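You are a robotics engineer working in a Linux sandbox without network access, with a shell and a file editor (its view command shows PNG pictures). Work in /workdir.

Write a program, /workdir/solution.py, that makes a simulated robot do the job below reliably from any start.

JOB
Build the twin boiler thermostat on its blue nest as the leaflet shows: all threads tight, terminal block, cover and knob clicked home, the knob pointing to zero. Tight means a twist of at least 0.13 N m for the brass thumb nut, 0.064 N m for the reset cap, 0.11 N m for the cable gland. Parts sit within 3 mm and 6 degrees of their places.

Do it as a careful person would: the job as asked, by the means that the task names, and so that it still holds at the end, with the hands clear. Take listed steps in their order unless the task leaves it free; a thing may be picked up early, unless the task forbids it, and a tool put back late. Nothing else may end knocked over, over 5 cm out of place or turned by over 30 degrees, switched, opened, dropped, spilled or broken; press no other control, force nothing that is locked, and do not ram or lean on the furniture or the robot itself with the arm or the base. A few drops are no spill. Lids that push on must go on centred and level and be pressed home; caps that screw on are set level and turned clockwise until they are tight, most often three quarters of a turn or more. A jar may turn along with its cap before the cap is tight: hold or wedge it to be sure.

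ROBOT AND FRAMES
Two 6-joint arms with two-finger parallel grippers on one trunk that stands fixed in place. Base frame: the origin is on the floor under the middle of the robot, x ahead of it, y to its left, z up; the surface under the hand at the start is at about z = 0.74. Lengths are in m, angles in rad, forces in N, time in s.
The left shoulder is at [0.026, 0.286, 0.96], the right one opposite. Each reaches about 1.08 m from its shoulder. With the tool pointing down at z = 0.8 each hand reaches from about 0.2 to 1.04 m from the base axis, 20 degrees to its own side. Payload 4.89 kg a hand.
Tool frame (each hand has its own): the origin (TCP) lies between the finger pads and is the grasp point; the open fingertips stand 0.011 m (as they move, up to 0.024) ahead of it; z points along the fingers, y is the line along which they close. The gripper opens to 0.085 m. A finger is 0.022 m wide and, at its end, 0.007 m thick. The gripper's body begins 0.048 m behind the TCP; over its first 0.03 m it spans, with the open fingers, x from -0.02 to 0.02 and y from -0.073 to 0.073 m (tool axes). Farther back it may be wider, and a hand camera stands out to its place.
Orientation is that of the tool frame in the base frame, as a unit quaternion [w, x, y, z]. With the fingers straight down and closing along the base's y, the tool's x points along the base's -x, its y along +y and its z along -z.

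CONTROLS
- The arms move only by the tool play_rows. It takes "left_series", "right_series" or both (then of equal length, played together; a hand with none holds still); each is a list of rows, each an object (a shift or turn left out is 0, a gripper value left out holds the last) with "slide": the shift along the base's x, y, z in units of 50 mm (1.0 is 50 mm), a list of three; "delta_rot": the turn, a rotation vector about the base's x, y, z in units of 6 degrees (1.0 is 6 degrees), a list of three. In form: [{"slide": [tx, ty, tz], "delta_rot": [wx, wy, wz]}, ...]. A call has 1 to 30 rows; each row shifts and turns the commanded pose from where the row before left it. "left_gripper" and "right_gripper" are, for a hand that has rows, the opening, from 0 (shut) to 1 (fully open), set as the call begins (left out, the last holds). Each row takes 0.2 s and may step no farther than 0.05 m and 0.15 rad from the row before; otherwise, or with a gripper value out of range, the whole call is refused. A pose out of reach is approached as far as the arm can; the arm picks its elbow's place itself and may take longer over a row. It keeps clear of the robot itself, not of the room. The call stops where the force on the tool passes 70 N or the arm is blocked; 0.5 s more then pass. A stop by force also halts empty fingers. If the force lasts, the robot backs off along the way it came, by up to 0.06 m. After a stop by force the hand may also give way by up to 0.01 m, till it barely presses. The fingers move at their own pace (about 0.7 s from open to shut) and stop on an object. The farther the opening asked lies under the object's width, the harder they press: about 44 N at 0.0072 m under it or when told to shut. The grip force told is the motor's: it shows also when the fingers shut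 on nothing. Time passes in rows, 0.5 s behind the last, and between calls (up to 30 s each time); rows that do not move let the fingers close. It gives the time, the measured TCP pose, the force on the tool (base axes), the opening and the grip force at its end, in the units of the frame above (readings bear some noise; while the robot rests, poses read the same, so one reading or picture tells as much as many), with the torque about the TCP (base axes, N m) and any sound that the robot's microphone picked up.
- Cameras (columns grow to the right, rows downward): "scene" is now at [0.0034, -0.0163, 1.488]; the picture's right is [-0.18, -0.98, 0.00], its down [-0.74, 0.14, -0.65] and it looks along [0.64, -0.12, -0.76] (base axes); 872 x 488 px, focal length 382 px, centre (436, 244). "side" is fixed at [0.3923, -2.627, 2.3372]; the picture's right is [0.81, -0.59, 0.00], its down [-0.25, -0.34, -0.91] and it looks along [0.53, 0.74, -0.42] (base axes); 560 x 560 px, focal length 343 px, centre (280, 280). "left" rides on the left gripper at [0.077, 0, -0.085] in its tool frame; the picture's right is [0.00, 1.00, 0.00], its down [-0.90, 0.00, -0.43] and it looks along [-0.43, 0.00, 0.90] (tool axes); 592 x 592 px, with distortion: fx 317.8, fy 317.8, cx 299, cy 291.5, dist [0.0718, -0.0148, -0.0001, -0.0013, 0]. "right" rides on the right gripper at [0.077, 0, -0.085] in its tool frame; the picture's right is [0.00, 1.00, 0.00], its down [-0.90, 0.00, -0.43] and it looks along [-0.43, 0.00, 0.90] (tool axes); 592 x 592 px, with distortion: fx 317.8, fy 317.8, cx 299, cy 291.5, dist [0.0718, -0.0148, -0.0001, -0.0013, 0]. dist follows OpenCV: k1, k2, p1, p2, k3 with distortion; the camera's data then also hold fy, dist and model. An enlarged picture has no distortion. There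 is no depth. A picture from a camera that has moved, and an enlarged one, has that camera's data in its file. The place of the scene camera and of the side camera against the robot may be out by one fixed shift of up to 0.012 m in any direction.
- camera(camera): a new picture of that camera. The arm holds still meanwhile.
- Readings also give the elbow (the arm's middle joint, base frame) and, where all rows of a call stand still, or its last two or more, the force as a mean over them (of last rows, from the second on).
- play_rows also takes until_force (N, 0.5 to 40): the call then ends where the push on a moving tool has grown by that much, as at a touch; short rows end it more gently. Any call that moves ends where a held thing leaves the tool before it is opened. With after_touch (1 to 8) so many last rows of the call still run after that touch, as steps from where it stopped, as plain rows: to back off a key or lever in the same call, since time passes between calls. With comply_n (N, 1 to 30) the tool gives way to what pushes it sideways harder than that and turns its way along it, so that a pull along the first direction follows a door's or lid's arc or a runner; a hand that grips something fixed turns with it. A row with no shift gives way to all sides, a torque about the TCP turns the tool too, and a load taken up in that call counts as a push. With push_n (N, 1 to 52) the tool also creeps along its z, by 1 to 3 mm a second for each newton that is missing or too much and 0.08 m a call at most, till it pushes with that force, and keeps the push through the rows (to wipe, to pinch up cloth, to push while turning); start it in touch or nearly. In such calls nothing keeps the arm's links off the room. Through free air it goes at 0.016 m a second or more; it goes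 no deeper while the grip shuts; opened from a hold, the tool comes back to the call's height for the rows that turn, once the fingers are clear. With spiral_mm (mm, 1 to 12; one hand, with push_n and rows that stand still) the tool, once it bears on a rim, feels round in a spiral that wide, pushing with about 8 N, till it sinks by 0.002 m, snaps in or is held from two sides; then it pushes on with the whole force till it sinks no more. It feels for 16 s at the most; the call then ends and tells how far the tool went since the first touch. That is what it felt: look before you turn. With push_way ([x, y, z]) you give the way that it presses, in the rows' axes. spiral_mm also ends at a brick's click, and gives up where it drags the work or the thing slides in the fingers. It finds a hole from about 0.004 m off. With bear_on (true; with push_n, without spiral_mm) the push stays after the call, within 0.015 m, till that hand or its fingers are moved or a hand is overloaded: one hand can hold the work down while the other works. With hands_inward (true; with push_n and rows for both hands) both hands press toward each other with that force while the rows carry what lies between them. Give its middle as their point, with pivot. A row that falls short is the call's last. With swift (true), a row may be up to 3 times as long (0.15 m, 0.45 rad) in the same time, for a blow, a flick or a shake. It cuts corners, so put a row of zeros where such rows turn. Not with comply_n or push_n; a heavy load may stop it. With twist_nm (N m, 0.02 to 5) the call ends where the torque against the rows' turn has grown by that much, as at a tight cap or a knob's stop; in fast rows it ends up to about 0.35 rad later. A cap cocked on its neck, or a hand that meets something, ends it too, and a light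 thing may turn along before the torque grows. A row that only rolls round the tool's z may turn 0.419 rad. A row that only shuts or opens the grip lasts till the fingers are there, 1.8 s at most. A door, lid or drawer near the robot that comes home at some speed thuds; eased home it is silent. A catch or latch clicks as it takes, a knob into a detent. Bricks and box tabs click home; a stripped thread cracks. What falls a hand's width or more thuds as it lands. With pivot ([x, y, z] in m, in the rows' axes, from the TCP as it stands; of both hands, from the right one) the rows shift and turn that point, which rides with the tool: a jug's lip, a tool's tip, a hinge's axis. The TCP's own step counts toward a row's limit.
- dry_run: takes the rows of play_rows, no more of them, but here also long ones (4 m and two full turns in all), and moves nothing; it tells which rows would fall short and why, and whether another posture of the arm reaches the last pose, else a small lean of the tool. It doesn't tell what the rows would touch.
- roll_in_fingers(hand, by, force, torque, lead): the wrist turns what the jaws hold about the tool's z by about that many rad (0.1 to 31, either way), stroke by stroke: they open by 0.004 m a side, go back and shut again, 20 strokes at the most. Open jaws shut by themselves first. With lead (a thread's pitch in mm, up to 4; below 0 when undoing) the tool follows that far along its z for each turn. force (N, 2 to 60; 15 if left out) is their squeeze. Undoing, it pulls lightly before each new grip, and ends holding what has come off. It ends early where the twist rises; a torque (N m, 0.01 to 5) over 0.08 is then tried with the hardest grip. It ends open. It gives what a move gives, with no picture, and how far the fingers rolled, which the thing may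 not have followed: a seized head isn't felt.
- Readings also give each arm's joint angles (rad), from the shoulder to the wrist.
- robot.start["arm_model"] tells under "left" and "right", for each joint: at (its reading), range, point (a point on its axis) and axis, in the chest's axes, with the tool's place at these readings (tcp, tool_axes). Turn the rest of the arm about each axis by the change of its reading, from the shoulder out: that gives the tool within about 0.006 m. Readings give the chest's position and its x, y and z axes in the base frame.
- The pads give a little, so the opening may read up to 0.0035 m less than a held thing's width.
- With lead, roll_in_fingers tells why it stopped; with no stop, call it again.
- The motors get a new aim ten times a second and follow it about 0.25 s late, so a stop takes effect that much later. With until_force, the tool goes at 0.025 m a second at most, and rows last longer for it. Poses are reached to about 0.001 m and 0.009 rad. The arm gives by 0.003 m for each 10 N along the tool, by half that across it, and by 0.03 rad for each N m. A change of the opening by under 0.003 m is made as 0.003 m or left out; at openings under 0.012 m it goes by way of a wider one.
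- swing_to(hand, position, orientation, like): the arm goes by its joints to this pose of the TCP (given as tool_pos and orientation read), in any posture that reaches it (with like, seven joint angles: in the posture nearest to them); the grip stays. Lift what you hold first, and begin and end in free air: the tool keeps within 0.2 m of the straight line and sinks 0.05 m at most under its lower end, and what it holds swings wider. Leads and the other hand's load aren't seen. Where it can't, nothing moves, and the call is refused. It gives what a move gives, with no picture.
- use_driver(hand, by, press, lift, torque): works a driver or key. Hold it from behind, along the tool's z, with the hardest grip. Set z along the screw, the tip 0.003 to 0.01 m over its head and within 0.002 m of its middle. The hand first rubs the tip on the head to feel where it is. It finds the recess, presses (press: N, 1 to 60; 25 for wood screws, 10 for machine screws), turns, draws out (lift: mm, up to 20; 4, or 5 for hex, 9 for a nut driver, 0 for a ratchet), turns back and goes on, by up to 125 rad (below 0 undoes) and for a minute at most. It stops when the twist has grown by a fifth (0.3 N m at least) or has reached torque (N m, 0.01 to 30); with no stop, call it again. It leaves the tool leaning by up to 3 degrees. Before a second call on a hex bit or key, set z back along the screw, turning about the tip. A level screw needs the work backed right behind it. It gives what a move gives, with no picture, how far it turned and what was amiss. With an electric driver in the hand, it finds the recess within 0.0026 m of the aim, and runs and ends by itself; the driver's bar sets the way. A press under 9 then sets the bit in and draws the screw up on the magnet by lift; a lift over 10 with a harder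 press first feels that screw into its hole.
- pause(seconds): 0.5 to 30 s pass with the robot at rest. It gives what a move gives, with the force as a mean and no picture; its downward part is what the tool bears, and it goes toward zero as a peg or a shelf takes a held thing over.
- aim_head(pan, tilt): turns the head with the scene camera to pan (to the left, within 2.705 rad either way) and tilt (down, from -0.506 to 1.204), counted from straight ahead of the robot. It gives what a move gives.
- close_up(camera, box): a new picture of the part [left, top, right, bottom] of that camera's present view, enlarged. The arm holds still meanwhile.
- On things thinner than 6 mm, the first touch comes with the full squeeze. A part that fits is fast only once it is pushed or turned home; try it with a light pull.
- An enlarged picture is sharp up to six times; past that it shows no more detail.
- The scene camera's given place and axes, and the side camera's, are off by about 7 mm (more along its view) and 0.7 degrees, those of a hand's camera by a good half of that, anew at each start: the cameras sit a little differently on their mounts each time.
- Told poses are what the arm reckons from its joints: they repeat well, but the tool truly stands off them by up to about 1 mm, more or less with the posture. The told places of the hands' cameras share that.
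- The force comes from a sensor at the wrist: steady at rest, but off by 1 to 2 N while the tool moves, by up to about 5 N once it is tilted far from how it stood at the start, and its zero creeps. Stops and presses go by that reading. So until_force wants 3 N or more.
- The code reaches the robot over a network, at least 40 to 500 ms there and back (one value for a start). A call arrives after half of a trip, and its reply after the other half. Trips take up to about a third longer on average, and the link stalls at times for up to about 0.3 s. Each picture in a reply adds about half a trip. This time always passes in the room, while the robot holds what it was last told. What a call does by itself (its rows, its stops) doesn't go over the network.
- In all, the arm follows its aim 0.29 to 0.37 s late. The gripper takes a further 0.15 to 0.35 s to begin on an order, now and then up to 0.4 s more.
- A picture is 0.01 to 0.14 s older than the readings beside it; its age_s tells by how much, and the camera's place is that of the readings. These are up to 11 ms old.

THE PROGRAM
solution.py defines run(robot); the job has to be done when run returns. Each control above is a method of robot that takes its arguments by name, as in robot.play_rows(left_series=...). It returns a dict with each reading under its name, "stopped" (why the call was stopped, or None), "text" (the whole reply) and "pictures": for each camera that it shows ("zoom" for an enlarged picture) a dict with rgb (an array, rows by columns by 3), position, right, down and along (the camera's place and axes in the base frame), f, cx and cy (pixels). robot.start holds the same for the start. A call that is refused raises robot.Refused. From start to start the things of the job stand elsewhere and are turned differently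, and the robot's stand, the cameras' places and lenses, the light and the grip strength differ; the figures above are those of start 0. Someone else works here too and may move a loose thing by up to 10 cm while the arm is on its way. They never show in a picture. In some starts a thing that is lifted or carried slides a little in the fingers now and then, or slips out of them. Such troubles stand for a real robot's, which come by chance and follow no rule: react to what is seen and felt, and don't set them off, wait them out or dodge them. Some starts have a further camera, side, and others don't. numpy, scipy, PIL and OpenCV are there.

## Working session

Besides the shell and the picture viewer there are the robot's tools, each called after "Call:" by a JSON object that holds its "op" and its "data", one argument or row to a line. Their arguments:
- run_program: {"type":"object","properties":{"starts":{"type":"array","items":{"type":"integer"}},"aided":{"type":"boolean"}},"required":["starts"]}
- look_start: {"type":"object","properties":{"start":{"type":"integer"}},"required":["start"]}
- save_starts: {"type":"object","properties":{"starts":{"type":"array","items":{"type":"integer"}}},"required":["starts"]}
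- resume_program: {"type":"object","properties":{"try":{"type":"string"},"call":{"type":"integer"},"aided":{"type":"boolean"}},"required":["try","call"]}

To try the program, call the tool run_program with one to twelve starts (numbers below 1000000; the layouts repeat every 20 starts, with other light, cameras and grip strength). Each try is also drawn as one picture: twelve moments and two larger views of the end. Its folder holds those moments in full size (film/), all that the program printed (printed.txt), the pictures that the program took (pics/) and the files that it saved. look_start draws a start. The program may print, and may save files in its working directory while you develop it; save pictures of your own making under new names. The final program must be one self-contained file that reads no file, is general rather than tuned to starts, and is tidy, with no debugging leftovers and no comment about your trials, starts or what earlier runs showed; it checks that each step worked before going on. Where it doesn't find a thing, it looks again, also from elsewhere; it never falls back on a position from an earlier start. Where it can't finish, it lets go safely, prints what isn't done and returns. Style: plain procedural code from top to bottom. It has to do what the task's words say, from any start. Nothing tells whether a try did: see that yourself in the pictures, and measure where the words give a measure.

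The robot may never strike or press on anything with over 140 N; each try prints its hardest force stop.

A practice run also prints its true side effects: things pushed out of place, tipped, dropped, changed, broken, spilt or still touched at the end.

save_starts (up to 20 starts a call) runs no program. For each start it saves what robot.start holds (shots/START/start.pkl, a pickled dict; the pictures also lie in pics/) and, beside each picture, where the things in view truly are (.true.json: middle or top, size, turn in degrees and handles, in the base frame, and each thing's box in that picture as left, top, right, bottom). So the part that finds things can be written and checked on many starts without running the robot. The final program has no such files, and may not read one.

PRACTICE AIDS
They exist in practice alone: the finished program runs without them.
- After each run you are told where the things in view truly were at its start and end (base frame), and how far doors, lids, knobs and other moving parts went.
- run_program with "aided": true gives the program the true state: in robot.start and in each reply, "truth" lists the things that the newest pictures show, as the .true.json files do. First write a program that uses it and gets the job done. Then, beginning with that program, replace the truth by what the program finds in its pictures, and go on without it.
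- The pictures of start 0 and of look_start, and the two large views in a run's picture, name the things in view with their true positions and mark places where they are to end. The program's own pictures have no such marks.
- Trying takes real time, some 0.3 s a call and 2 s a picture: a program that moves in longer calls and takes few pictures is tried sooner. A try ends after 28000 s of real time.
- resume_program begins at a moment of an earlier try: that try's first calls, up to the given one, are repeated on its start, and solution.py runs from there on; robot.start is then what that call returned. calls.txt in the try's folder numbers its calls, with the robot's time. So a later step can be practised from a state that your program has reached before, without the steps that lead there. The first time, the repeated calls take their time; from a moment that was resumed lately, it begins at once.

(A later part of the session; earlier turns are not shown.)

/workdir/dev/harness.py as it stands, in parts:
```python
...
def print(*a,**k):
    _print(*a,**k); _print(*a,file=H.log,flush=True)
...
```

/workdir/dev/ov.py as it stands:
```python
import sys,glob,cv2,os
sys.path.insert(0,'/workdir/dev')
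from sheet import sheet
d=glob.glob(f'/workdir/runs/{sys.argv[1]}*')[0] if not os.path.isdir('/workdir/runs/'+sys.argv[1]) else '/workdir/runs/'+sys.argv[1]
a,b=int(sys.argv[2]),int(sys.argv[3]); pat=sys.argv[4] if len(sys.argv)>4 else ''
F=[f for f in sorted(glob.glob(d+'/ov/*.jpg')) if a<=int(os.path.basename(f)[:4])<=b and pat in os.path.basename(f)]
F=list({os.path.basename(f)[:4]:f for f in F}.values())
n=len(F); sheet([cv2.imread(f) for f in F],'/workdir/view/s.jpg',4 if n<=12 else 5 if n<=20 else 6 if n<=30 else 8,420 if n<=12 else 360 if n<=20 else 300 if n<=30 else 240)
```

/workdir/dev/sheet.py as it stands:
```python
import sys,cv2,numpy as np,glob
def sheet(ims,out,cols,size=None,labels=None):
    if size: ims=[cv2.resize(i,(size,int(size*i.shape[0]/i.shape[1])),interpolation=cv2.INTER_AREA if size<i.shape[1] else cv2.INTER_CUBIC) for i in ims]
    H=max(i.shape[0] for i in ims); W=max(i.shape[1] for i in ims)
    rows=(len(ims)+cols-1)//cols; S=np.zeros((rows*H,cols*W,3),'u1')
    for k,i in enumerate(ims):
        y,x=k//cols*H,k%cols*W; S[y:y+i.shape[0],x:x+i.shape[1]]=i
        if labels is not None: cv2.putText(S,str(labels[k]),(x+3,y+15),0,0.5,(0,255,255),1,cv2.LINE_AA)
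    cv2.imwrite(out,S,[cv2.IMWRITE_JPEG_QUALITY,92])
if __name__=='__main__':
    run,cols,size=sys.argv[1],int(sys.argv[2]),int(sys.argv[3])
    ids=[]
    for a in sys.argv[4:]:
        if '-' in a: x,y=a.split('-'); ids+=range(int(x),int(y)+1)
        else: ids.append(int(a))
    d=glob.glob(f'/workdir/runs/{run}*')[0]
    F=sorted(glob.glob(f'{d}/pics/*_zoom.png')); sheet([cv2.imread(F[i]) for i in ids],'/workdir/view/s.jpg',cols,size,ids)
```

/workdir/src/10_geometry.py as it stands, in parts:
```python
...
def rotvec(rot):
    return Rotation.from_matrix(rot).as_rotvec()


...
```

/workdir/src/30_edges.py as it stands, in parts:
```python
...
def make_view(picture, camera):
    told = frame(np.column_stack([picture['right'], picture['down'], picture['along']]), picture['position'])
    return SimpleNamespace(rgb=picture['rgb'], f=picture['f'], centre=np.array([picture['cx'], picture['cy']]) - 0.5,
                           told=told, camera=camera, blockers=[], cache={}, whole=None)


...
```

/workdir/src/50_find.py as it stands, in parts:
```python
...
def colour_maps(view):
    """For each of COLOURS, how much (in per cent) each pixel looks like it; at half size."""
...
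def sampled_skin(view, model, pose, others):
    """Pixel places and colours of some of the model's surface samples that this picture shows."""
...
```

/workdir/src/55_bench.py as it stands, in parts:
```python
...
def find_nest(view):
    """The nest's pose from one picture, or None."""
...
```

```bash
cd /workdir; ls runs; df -h . | tail -1; free -m; for s in 40 41 42; do echo == $s; ls runs/014_start$s; wc -l runs/014_start$s/log.txt; done; head -40 runs/014_start42/log.txt
```

```text
002_start0
003_start0
004_start0
005_start0
006_start12
006_start16
007_start20
007_start21
007_start22
007_start23
007_start24
007_start25
007_start26
007_start27
007_start28
007_start29
008_start20
008_start23
009_start23
010_start20
010_start25
011_start20
012_start20
012_start25
013_start30
013_start31
013_start33
013_start34
013_start35
013_start37
013_start38
013_start39
014_start40
014_start41
014_start42
014_start43
014_start50
014_start52
014_start54
014_start55
/dev/vda        252G  3.4G   78G   5% /
               total        used        free      shared  buff/cache   available
Mem:            3984         359        3631          13         226        3624
Swap:              0           0           0
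== 40
calls.txt
film
film.png
log.txt
ov
pics
printed.txt
solution.py
vw
882 runs/014_start40/log.txt
== 41
calls.txt
film
film.png
log.txt
ov
pics
printed.txt
solution.py
vw
1229 runs/014_start41/log.txt
== 42
calls.txt
film
film.png
log.txt
ov
pics
printed.txt
solution.py
vw
141 runs/014_start42/log.txt
    #1 6.0 play_rows {'right_series': 24, 'right_gripper': 1.0} -> [  -0.06 -237.95  266.9 ] F[-0.8 -1.5 -0.3] Tz0.150 gap85.2 g0 e[-0.35  0.06 -0.04][ 0.02 -0.11 -0.13] 
      pic e[-0.35  0.06 -0.04][ 0.02 -0.11 -0.13]
    #3 8.8 play_rows {'right_series': 7, 'right_gripper': 1.0} -> [-167.69 -168.31  266.2 ] F[-0.2 -1.  -2. ] Tz0.050 gap85.2 g0 e[-0.64 -0.25 -0.77][-0.13 -0.05  0.04] 
      pic e[-0.64 -0.25 -0.77][-0.13 -0.05  0.04]
    #5 16.1 play_rows {'right_series': 30, 'right_gripper': 1.0} -> [ 102.08 -167.46  267.21] F[-1.  -0.2  0.6] Tz-0.040 gap85.2 g0 e[ 0.01  0.07 -0.37][-0.08 -0.06 -0.04] 
    #6 18.4 play_rows {'right_series': 7, 'right_gripper': 1.0} -> [ 168.08 -167.3   267.1 ] F[-1.1 -0.2  1.7] Tz-0.010 gap85.2 g0 e[ 0.07 -0.31 -0.59][-0.16  0.1  -0.07] 
      pic e[ 0.07 -0.31 -0.59][-0.16  0.1  -0.07]
    #8 23.8 play_rows {'right_series': 20} -> [ 421.96 -559.9   359.59] F[-0.6 -0.7  0. ] Tz-0.050 gap85.2 g0 e[ 0.57  0.25 -0.99][ 0.19 -0.18 -0.03] 
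    #9 27.6 play_rows {'left_series': 14, 'left_gripper': 1.0} -> [-603.72   20.02  211.53] F[-1.7  0.5 -0.5] Tz0.150 gap85.2 g0 e[-0.04  0.57 -0.29][-0.07  0.16 -0.1 ] 
      pic e[-0.04  0.57 -0.29][-0.07  0.16 -0.1 ]
      pic e[-0.04  0.57 -0.29][-0.07  0.16 -0.1 ]
    #12 30.5 play_rows {'left_series': 7, 'left_gripper': 1.0} -> [-352.38   20.    211.64] F[-1.4 -0.4 -0.4] Tz0.120 gap85.2 g0 e[ 0.04 -0.19 -0.48][ 0.37  0.2  -0.14] 
      pic e[ 0.04 -0.19 -0.48][ 0.37  0.2  -0.14]
      pic e[ 0.04 -0.19 -0.48][ 0.37  0.2  -0.14]
    #15 34.2 play_rows {'left_series': 6, 'left_gripper': 1.0} -> [-149.33    0.06  148.01] F[-2.   0.1  0.1] Tz0.140 gap85.2 g0 e[-0.03  1.14  0.34][ 0.05 -0.05 -0.03] 
      pic e[-0.03  1.14  0.34][ 0.05 -0.05 -0.03]
    #17 41.6 play_rows {'left_series': 30, 'left_gripper': 1.0} -> [-307.77 -191.36  198.07] F[ 1.6 -0.3  0.2] Tz-0.030 gap85.2 g0 e[0.63 1.26 0.07][0.01 0.02 0.07] 
    #18 45.0 play_rows {'left_series': 8, 'left_gripper': 1.0} -> [-349.02 -242.88  211.27] F[ 2.9  0.  -0.8] Tz-0.010 gap85.2 g0 e[ 0.33  0.2  -0.19][0.05 0.16 0.21] 
      pic e[ 0.33  0.2  -0.19][0.05 0.16 0.21]
      pic e[ 0.33  0.2  -0.19][0.05 0.16 0.21]
    #21 48.2 play_rows {'left_series': 9, 'left_gripper': 1.0} -> [  -0.   -148.53  147.31] F[ 3.2 -0.2 -1.2] Tz0.000 gap85.2 g0 e[-0.19  0.16 -0.06][0.3  0.19 0.36] 
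      pic e[-0.19  0.16 -0.06][0.3  0.19 0.36]
    #23 51.4 play_rows {'left_series': 10, 'left_gripper': 1.0} -> [-237.69  -59.15  230.63] F[ 3.  -1.  -0.1] Tz0.240 gap85.2 g0 e[-0.68  0.79 -0.46][-0.11 -0.1   0.06] 
      pic e[-0.68  0.79 -0.46][-0.11 -0.1   0.06]
      pic e[-0.68  0.79 -0.46][-0.11 -0.1   0.06]
    #26 56.8 play_rows {'left_series': 17} -> [-810.78 -442.71  360.82] F[0.7 0.  0.2] Tz0.010 gap85.2 g0 e[-0.11 -0.34  0.32][-0.04  0.05  0.13] 
    #27 61.2 play_rows {'right_series': 17, 'right_gripper': 1.0} -> [-62.82 -58.8  230.31] F[-0.1 -1.9 -1.7] Tz0.070 gap85.2 g0 e[ 0.51  0.2  -1.52][ 0.09 -0.09 -0.25] 
      pic e[ 0.51  0.2  -1.52][ 0.09 -0.09 -0.25]
      pic e[ 0.51  0.2  -1.52][ 0.09 -0.09 -0.25]
    #30 64.1 play_rows {'right_series': 7, 'right_gripper': 1.0} -> [187.48 -58.26 230.98] F[-0.2 -1.1 -1.7] Tz0.020 gap85.2 g0 e[ 1.02 -0.21 -1.58][0.29 0.26 0.27] 
      pic e[ 1.02 -0.21 -1.58][0.29 0.26 0.27]
      pic e[ 1.02 -0.21 -1.58][0.29 0.26 0.27]
    #33 67.1 play_rows {'right_series': 8, 'right_gripper': 1.0} -> [-123.77  -59.89  161.66] F[ 0.4 -1.3 -1.6] Tz0.010 gap85.2 g0 e[ 0.48  0.51 -1.35][ 0.19 -0.05 -0.21] 
      pic e[ 0.48  0.51 -1.35][ 0.19 -0.05 -0.21]
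    #35 74.3 play_rows {'right_series': 30, 'right_gripper': 1.0} -> [ 213.44 -196.04  198.67] F[-0.9 -0.7 -0.1] Tz0.050 gap85.2 g0 e[ 0.52  0.54 -1.51][-0.1   0.2   0.03] 
    #36 77.1 play_rows {'right_series': 10, 'right_gripper': 1.0} -> [ 330.83 -242.96  212.37] F[-1.6 -0.6 -0.4] Tz0.050 gap85.2 g0 e[ 0.76 -0.29 -0.79][-0.01  0.14  0.09] 
      pic e[ 0.76 -0.29 -0.79][-0.01  0.14  0.09]
      pic e[ 0.76 -0.29 -0.79][-0.01  0.14  0.09]
    #39 80.2 play_rows {'right_series': 7, 'right_gripper': 1.0} -> [  77.91 -203.21  230.42] F[-0.5 -0.8  0.9] Tz0.070 gap85.2 g0 e[ 0.45  0.51 -1.4 ][-0.08  0.2   0.06] 
      pic e[ 0.45  0.51 -1.4 ][-0.08  0.2   0.06]
```

```bash
cd /workdir; ls runs/014_start42/pics | head -20; cat runs/014_start42/printed.txt | head -20; ls shots | tr '\n' ' '
```

```text
000_left.json
000_left.png
000_right.json
000_right.png
000_scene.json
000_scene.png
000_side.json
000_side.png
003_zoom.json
003_zoom.png
005_zoom.json
005_zoom.png
009_zoom.json
009_zoom.png
013_zoom.json
013_zoom.png
014_zoom.json
014_zoom.png
017_zoom.json
017_zoom.png
calibrate left 10 0.08 [-25.74  -9.73  -3.63] [ 0.6  -0.01 -0.48]
calibrate right 17 0.08 [-0.27 -0.06 -2.23] [0.64 0.12 0.05]
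calibrate left 18 0.05 [  0.45  -7.1  -12.25] [ 0.39  0.44 -0.19]
calibrate right 28 0.07 [ 0.25  3.28 -1.04] [ 0.98  0.18 -0.52]
calibrate left 31 0.07 [ -4.11  -2.3  -13.74] [-0.07 -0.73 -1.33]
calibrate right 38 0.09 [ 1.72  0.37 -5.41] [ 0.54 -0.21  0.03]
[130 t238 r242] surveyed False missing [] rss 252 nest [ 0.94 -0.15  0.74] -84.6
The nest was not found.
Not done: chassis, sensor, sensor, deck, deck, pin, pin, blade, blade, spring, spring, terminal, bridge, nut, nut, cover, gland, cap, bezel, knob
[131 t248 r249] end rss 252
0 1 10 11 12 13 14 15 16 17 18 19 2 3 4 5 6 7 8 9 
```

```bash
cd /workdir; python3 -c "
import cv2,numpy as np
d='runs/014_start42/pics/'
a=cv2.imread(d+'000_scene.png'); b=[cv2.resize(cv2.imread(d+f),(488,488)) for f in ('003_zoom.png','005_zoom.png','009_zoom.png')]
top=np.hstack([a,b[0]]); bot=np.hstack([b[1],b[2],np.zeros((488,384,3),np.uint8)])
cv2.imwrite('view/s.jpg',np.vstack([top,bot]))"
```

```text
(no output)
```

View /workdir/view/s.jpg

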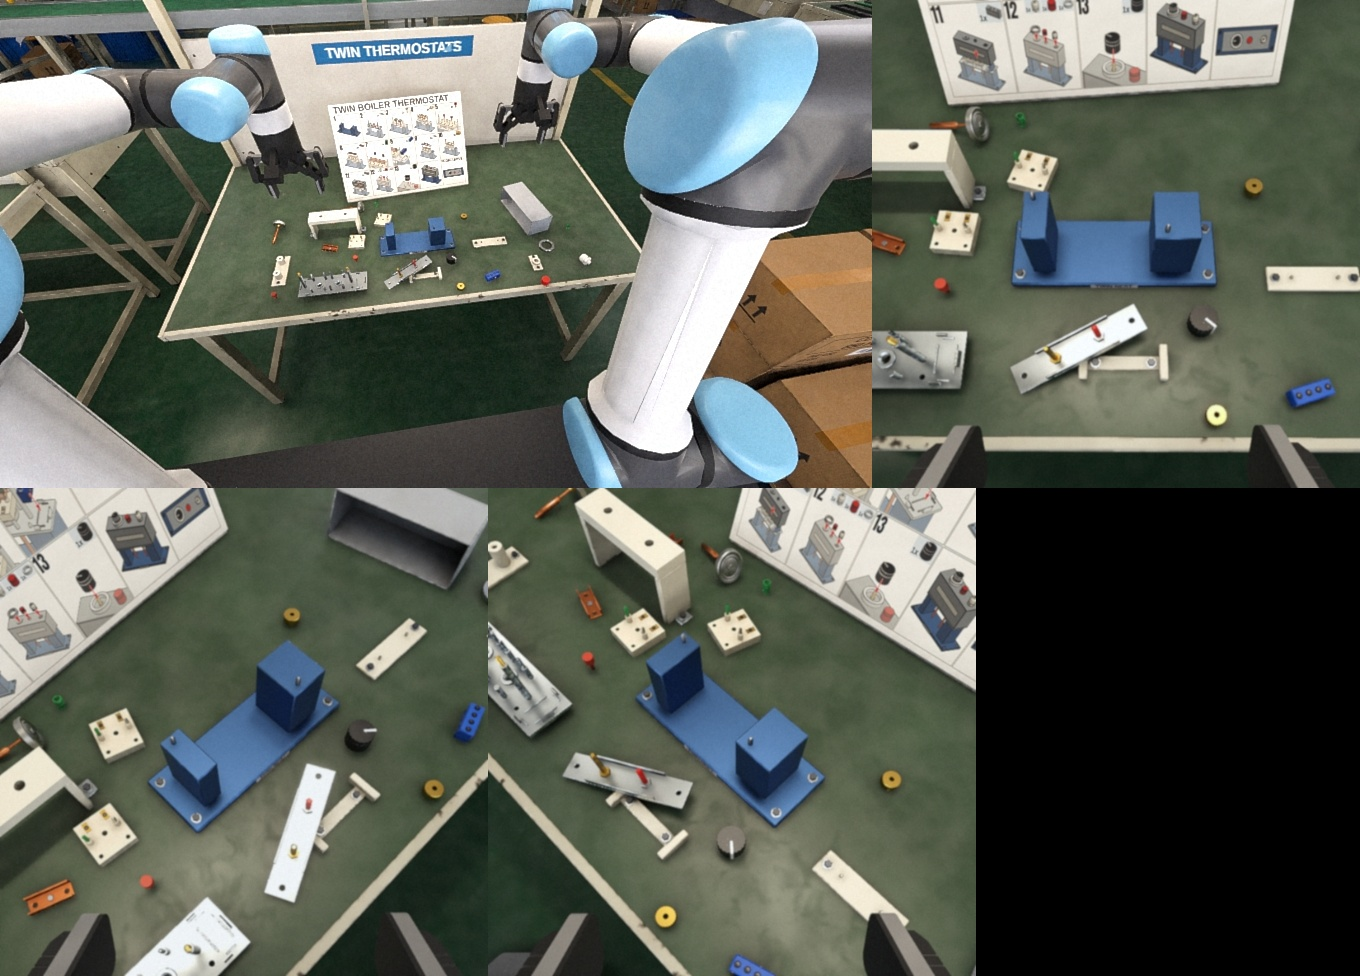

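```bash
cd /workdir; export OMP_NUM_THREADS=1 OPENBLAS_NUM_THREADS=1; cat runs/014_start42/pics/003_zoom.json; cat > /tmp/n.py <<'E'
exec(open('/workdir/dev/env.py').read())
def load(f,cam):
    j=json.load(open(f[:-4]+'.json')); j['rgb']=cv2.imread(f)[...,::-1].copy(); return make_view(j,cam)
_fp=fit_pose
def fit_pose(m,p,v,*a):
    q,s=_fp(m,p,v,*a); uv,c=sampled_skin(v[0],m,q,[]); cols,rows=np.round(uv/2).astype(int).T
    print('    ',q[:3,3],np.degrees(rotvec(q[:3,:3]))[2].round(1),round(s,2),'blue',colour_maps(v[0])[0][rows,cols].mean().round()); return q,s
for r in sorted(glob.glob('runs/014*'))+sorted(glob.glob('runs/013*')):
    F=sorted(glob.glob(r+'/pics/*zoom.png'))[:3 if '42' in r else 1]
    print(r); 
    if not F: continue
    find_nest(load(r+'/pics/000_scene.png','scene'))
    for f in F: print('  hand'); find_nest(load(f,'right'))
E
python3 /tmp/n.py
```

```text
{"position": [0.4358, -0.0552, 1.1207], "right": [0.0037, -1.0, -0.0008], "down": [-0.9551, -0.0033, -0.2963], "along": [0.2963, 0.0018, -0.9552], "f": 484.2, "cx": 299.4, "cy": 426.0, "age_s": 0.086}runs/014_start40
     [ 0.674 -0.102  0.74 ] -89.6 0.51 blue 96.0
  hand
     [ 0.674 -0.101  0.74 ] -89.9 0.51 blue 98.0
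runs/014_start41
     [ 0.649 -0.046  0.74 ] -89.8 0.44 blue 88.0
  hand
     [ 0.62  -0.045  0.74 ] -90.0 0.48 blue 86.0
runs/014_start42
     [ 0.895 -0.917  0.74 ] -13.2 0.13 blue 92.0
     [ 0.675 -0.054  0.74 ] -89.6 0.52 blue 94.0
  hand
     [ 0.662 -0.05   0.74 ] -91.4 0.23 blue 89.0
     [ 0.665 -0.001  0.74 ] -90.1 0.16 blue 69.0
     [ 0.938 -0.148  0.74 ] -90.9 0.18 blue 10.0
  hand
     [ 0.666 -0.045  0.74 ] -89.1 0.31 blue 93.0
     [ 0.663 -0.106  0.74 ] -77.9 0.04 blue 63.0
     [ 0.979 -0.082  0.74 ] -102.4 0.18 blue 6.0
  hand
     [ 0.666 -0.054  0.74 ] -90.5 0.32 blue 93.0
     [0.684 0.031 0.74 ] -118.7 0.12 blue 53.0
     [ 0.938 -0.146  0.74 ] -84.6 0.39 blue 13.0
runs/014_start43
     [ 0.371 -0.915  0.74 ] -14.9 0.1 blue 87.0
     [ 0.618 -0.035  0.74 ] -89.2 0.57 blue 89.0
  hand
     [ 0.618 -0.047  0.74 ] -90.2 0.5 blue 89.0
runs/014_start50
     [ 0.665 -0.046  0.74 ] -90.1 0.53 blue 93.0
  hand
     [ 0.664 -0.048  0.74 ] -90.1 0.42 blue 94.0
runs/014_start52
     [ 0.614 -0.476  0.74 ] -135.7 0.47 blue 94.0
  hand
     [ 0.62  -0.473  0.74 ] -135.3 0.6 blue 97.0
runs/014_start54
     [ 0.728 -0.046  0.74 ] -89.8 0.54 blue 97.0
  hand
     [ 0.72  -0.045  0.74 ] -90.7 0.65 blue 98.0
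runs/014_start55
     [0.787 0.096 0.74 ] -89.2 0.51 blue 97.0
  hand
     [0.775 0.098 0.74 ] -89.3 0.38 blue 97.0
runs/013_start30
runs/013_start31
runs/013_start33
runs/013_start34
runs/013_start35
runs/013_start37
runs/013_start38
runs/013_start39
```

```bash
cd /workdir; grep -h -e calibrate -e surveyed runs/014_start{40,41,43,50,52,54,55}/printed.txt | cut -c1-150; echo; cut -c1-190 runs/014_start41/printed.txt | head -70
```

```text
calibrate left 13 0.42 [-1.96 -1.48  0.08] [-0.1  -0.46  0.53]
calibrate right 15 0.60 [0.16 0.23 3.26] [-0.35 -0.18  0.03]
[53 t94 r229] surveyed True missing ['pin', 'sensor'] rss 253 nest [ 0.67 -0.1   0.74] -90.0
calibrate left 13 0.60 [ 0.7  -0.68 -1.23] [-0.12  0.55 -0.16]
calibrate right 15 0.63 [ 3.17  3.03 -7.56] [-0.05  0.13 -0.04]
[51 t79 r202] surveyed True missing [] rss 252 nest [ 0.62 -0.05  0.74] -90.0
calibrate left 13 0.50 [-5.13  0.49  8.69] [-0.3   0.31  0.07]
calibrate right 15 0.59 [ 3.65 -0.91 -4.88] [-0.26  0.14 -0.09]
[51 t82 r215] surveyed True missing [] rss 252 nest [ 0.62 -0.05  0.74] -90.0
calibrate left 13 0.60 [3.85 0.77 5.23] [ 0.   -0.24  0.03]
calibrate right 15 0.61 [ 0.75 -5.17 -3.35] [-0.04  0.03  0.36]
[53 t91 r223] surveyed True missing [] rss 251 nest [ 0.67 -0.05  0.74] -90.0
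calibrate left 8 0.54 [-0.05  4.33 -3.93] [-0.46  0.09 -0.17]
calibrate right 15 0.55 [4.23 0.84 1.49] [-0.08 -0.09 -0.23]
[45 t100 r210] surveyed True missing [] rss 234 nest [ 0.62 -0.47  0.74] -135.0
calibrate left 13 0.56 [-2.95  0.57  8.87] [-0.55  0.37  0.24]
calibrate right 15 0.59 [ 2.62 -2.18 -0.35] [-0.19  0.42 -0.43]
[53 t96 r221] surveyed True missing [] rss 251 nest [ 0.72 -0.05  0.74] -90.0
calibrate left 13 0.53 [ 3.14  1.04 -2.92] [-0.47  0.05  0.09]
calibrate right 15 0.57 [0.33 2.17 9.8 ] [ 0.12 -0.08 -0.14]
[53 t93 r228] surveyed True missing [] rss 251 nest [0.77 0.1  0.74] -90.0

calibrate left 13 0.60 [ 0.7  -0.68 -1.23] [-0.12  0.55 -0.16]
calibrate right 15 0.63 [ 3.17  3.03 -7.56] [-0.05  0.13 -0.04]
      search blade 3s e0.48 c0.83 [-353. -170.    5.] up[0.01 0.1  0.99]
      search chassis 18s e0.49 c0.90 [ -70. -109.   40.] up[-0.05  0.08  1.  ]
      search sensor 15s e0.41 c0.55 [-57.  74.  11.] up[ 0.98 -0.09  0.2 ]
      search sensor 11s e0.41 c0.48 [-332.  233.   11.] up[0.98 0.04 0.22]
[51 t79 r202] surveyed True missing [] rss 252 nest [ 0.62 -0.05  0.74] -90.0
  [51 t79 r208] sensor [-57.  74.  11.] up[ 0.98 -0.09  0.2 ] right w36 z72.1 34>45 way1.0 to rack 4s
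  [72 t141 r272] chassis [ -70. -109.   40.] up[-0.05  0.08  1.  ] right w42 z6.5 5>0 way1.0 to SEAT 1s
      in hand chassis slide None scores [0.19 0.32] d[0. 0. 0.] r[-0.  0. -0.] n531 gap42.6
    [83 t160 r299] PUT FAILED chassis held
    [83 t160 r299] SET ASIDE chassis gap42.6
      in hand chassis slide None scores [0.23 0.32] d[0. 0. 0.] r[-0.  0. -0.] n531 gap42.6
    [86 t165 r307] PUT FAILED chassis held
    [90 t176 r317] LOOK FOR chassis [-12. 102.  41.] tumbled
      search chassis 2s e0.60 c0.87 [-12. 103.  37.] up[ 0.04 -0.04  1.  ]
      search chassis anyhow 4s e0.60 c0.87 [-12. 103.  37.] up[ 0.04 -0.04  1.  ]
    [96 t189 r333] -> [-12. 103.  37.] up[ 0.04 -0.04  1.  ]
  [96 t189 r333] chassis [-12. 103.  37.] up[ 0.04 -0.04  1.  ] right w42 z6.5 3>0 way1.0 to SEAT 0s
      in hand chassis slide 0.77 scores [0.18 0.47] d[0.1  0.06 0.07] r[-0.06 -0.38  0.02] n562 gap42.6
      insert chassis True h[0.65] off[0.06 0.2 ] calls1
  [117 t225 r366] sensor [-200.   80.   43.] up[-0.01  0.    1.  ] right w36 z68.1 0>0 way1.0 to SEAT 1s
    [124 t235 r373] TAKE FAILED sensor lost
    [124 t235 r373] LOOK FOR sensor [-199.   79.   43.] 
      search sensor 2s None
      search sensor anyhow 2s None
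      search sensor 1s None
      search sensor anyhow 2s None
      stock: blade was [-353. -170.    5.] up[0.01 0.1  0.99] now [-353. -170.    4.] up[-0.    0.01  1.  ]
      search sensor 4s None
      search sensor anyhow 7s None
    [191 t357 r518] -> False
  [191 t357 r521] sensor [-332.  232.   11.] up[0.97 0.04 0.23] left w36 z72.1 32>45 way1.0 to rack 4s
    [191 t357 r521] TAKE FAILED sensor replan
  [191 t357 r525] sensor [-332.  232.   11.] up[0.97 0.04 0.23] left w36 z72.1 32>45 way1.0 to rack 4s
    [191 t357 r526] TAKE FAILED sensor replan
  [191 t357 r529] sensor [-332.  232.   11.] up[0.97 0.04 0.23] left w36 z67.4 2>2 way1.0 to [-100. -130.   12.] up[0.97 0.   0.23] 4s
      stayed sensor False  []
    [219 t428 r581] PUT FAILED sensor lost
    [219 t428 r581] LOOK FOR sensor [-100. -130.   12.] tumbled
      search sensor 2s e0.38 c0.59 [ -89. -138.   11.] up[0.94 0.25 0.24]
      search sensor 1s None
      search sensor anyhow 1s None
      search sensor 1s e0.49 c0.36 [-200.   89.   33.] up[ 0.72 -0.03  0.69]
      search sensor anyhow 2s e0.48 c0.29 [-201.   98.   23.] up[ 0.74 -0.02  0.67]
      search sensor 3s None
      search sensor anyhow 6s None
    [285 t551 r699] -> [-200.   89.   33.] up[ 0.72 -0.03  0.69]
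  [285 t551 r703] sensor [-200.   89.   33.] up[ 0.72 -0.03  0.69] left w36 z70.9 16>30 way0.3 to rack 4s
    [288 t573 r718] TAKE FAILED sensor lost
    [288 t573 r718] LOOK FOR sensor [-200.   89.   33.] tumbled
      search sensor 1s None
      search sensor anyhow 1s None
      search sensor 2s None
      search sensor anyhow 2s None
      stock: sensor was [ -89. -139.   11.] up[0.93 0.24 0.28] now [ -89. -139.   11.] up[0.93 0.25 0.25]
      search sensor 3s e0.34 c0.60 [ 616. -202.   29.] up[ 0.99 -0.01  0.13]
      search sensor anyhow 7s None
    [351 t688 r831] -> [ 616. -202.   29.] up[ 0.99 -0.01  0.13]
  [351 t688 r836] sensor [ 616. -202.   29.] up[ 0.99 -0.01  0.13] right w36 z72.1 40>45 way1.0 to rack 5s
    [353 t709 r852] TAKE FAILED sensor lost
    [353 t709 r852] LOOK FOR sensor [ 616. -202.   29.] tumbled
      search sensor 1s None
      search sensor anyhow 1s None
      search sensor 0s None
      search sensor anyhow 0s None
      search sensor 3s None
      search sensor anyhow 5s None
    [420 t827 r997] -> False
  [420 t827 r1000] sensor [ -89. -138.   11.] up[0.94 0.25 0.24] right w36 z67.7 61>15 way1.0 to rack 3s
```

```bash
cd /workdir; awk '/^CHECKPOINT call 117/,/LOOK FOR/' runs/014_start41/log.txt | grep -v '  pic' | cut -c1-230 | head -30;  awk '/^CHECKPOINT call 51 /,/^CHECKPOINT call 72/' runs/014_start41/log.txt | grep -v '  pic' | cut -c1-230 | head -40; python3 dev/ov.py 014_start41 51 125
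```

```text
CHECKPOINT call 117 t 224.70
  [117 t225 r366] sensor [-200.   80.   43.] up[-0.01  0.    1.  ] right w36 z68.1 0>0 way1.0 to SEAT 1s
    #118 228.2 play_rows {'right_series': 9, 'right_gripper': 0.494} -> [-199.83   80.11  155.82] F[-0.4 -0.3  0.1] Tz0.010 gap42.2 g0 e[ 0.13 -0.18 -0.45][-0.25 -0.14  0.05] 
      fit sensor v1 d[-1.21 -1.27 -0.01] r[-0.5   0.99  0.  ] s0.69
    #120 229.4 play_rows {'right_series': 1} -> [-199.39   79.2   146.9 ] F[ 0.1 -0.3  0.4] Tz0.010 gap42.2 g0 e[-0.41  0.35 -0.02][ 0.17 -0.49  0.18] 
    #121 231.8 play_rows {'right_series': 8, 'until_force': 6.0} -> [-199.19   80.2   111.9 ] F[-0.2  0.1  0.1] Tz0.010 gap42.2 g0 e[-0.08  0.48  0.42][-0.04 -0.29 -0.27] 
      fit sensor v1 d[ 0.64 -0.15  0.  ] r[-0.03 -0.46  0.  ] s0.69
    #123 233.0 play_rows {'right_series': 1, 'right_gripper': 0.494} -> [-199.14   80.38  112.07] F[-0.2  0.1  0. ] Tz0.010 gap42.2 g0 e[0.02 0.48 0.72][ 0.1  -0.37 -0.27] 
    #124 234.8 play_rows {'right_series': 5} -> [-198.34   80.38  155.77] F[ 0.2 -0.1 -0.4] Tz-0.010 gap42.2 g0 e[ 0.19 -0.07  0.02][ 0.1  -0.37 -0.27] 
    [124 t235 r373] TAKE FAILED sensor lost
    [124 t235 r373] LOOK FOR sensor [-199.   79.   43.] 
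CHECKPOINT call 51 t 79.40
  [51 t79 r208] sensor [-57.  74.  11.] up[ 0.98 -0.09  0.2 ] right w36 z72.1 34>45 way1.0 to rack 4s
    #52 112.1 play_rows {'right_series': 9, 'right_gripper': 0.494} -> [-10.07 155.74 100.76] F[-1.1 -0.1 -0.7] Tz-0.050 gap42.2 g0 e[ 0.55 -0.35 -0.34][ 0.24 -0.11 -0.1 ] 
      fit sensor v1 d[ 0.13 -0.25 -0.38] r[-0.43 -0.69  0.14] s0.69
    #54 113.5 play_rows {'right_series': 2} -> [-20.05 138.9   72.83] F[-0.3  0.3 -0.5] Tz0.010 gap42.2 g0 e[ 0.55 -0.35 -0.43][ 0.17 -0.07  0.15] 
    #55 115.7 play_rows {'right_series': 7, 'until_force': 6.0} -> [-29.15 121.8   44.23] F[-1.3 -0.2 -1. ] Tz-0.060 gap42.2 g0 e[ 0.29 -0.89  0.02][ 0.09  0.01 -0.08] 
      fit sensor v1 d[0.23 0.03 0.16] r[-0.27 -0.49 -0.03] s0.64
      fit sensor v2 d[-0.12 -0.02 -0.26] r[ 0.11  0.18 -0.  ] s0.66
    #57 117.6 play_rows {'right_series': 4, 'until_force': 6.0} -> [-34.59 115.06  32.13] F[-1.2  0.1 -0.3] Tz-0.040 gap42.2 g0 e[ 0.51 -0.17  0.66][ 0.05 -0.06 -0.29] 
    #58 119.7 play_rows {'right_series': 1, 'right_gripper': 0.0} -> [-34.69 115.26  31.63] F[-0.8 -0.1 -0.3] Tz-0.050 gap35.0 g35 e[ 0.71 -0.07  0.16][ 0.14 -0.12  0.06] 
      fit sensor in hand v1 d[0.26 0.61 0.  ] r[ 0.41 -0.3  -0.41] s0.67 at [28.59 -0.23 43.02]
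    #60 122.1 play_rows {'right_series': 7} -> [-33.87 115.   101.19] F[-0.8  0.1 -1.4] Tz-0.040 gap35.0 g35 e[ 0.31 -0.47  0.26][ 0.14 -0.12  0.06] 
    #61 126.7 play_rows {'right_series': 18} -> [-190.07   77.79  181.89] F[0.6 0.  0.7] Tz0.110 gap35.0 g35 e[ 0.5  -0.67  0.58][0.15 0.23 0.07] 
      in hand sensor slide 0.06 scores [0.37 0.63] d[0. 0. 0.] r[-0. -0. -0.] n567 gap35.0
      group v1 d[ 0.39 -1.03 -0.03] r[0.   0.   0.02] s0.65
    #64 128.3 play_rows {'right_series': 2} -> [-189.24   78.47  179.46] F[ 0.7 -0.2  0.5] Tz0.120 gap35.0 g35 e[ 0.98 -0.66  0.49][ 0.24  0.   -0.19] 
    #65 129.7 play_rows {'right_series': 3, 'until_force': 6.0} -> [-189.54   77.37  164.66] F[0.5 0.1 1. ] Tz0.100 gap35.0 g35 e[ 0.35 -0.35  0.61][ 0.3  -0.23 -0.  ] 
      in hand sensor slide 0.04 scores [0.42 0.63] d[0. 0. 0.] r[-0. -0. -0.] n567 gap35.0
      group v2 d[ 0.45 -0.99 -0.06] r[0.01 0.   0.02] s0.64
    #68 131.2 play_rows {'right_series': 1} -> [-189.58   77.71  164.95] F[0.9 0.1 1.2] Tz0.140 gap35.0 g34 e[ 0.   -0.04  1.04][-0.12  0.09  0.29] 
    #69 136.5 play_rows {'right_series': 23, 'until_force': 8} -> [-189.78   78.11   95.35] F[0.6 0.  2.1] Tz0.130 gap35.0 g35 e[0.05 0.46 9.38][-0.02  0.19  0.09]! {'stopped': 'stopped in row 23 (right hand): the force on the too
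      insert sensor True h[-1.17] off[-0.08  0.64] calls1
    #70 138.6 play_rows {'right_series': 1, 'right_gripper': 0.494} -> [-188.78   77.91   95.45] F[0.9 0.1 1.2] Tz0.140 gap41.4 g0 e[-0.2 -1.   0.1][0. 0. 0.] 
    #71 140.8 play_rows {'right_series': 7} -> [-141.08   65.51  145.15] F[0.8 0.4 0.9] Tz0.110 gap41.4 g0 e[-0.27 -0.88  0.18][0. 0. 0.] 
      fit sensor v1 d[-0.03  1.26  0.01] r[ 0.32 -0.22 -0.  ] s0.70
      stayed sensor True d[-0.03  1.26  0.01] r[ 0.32 -0.22 -0.  ] []
CHECKPOINT call 72 t 140.80
```

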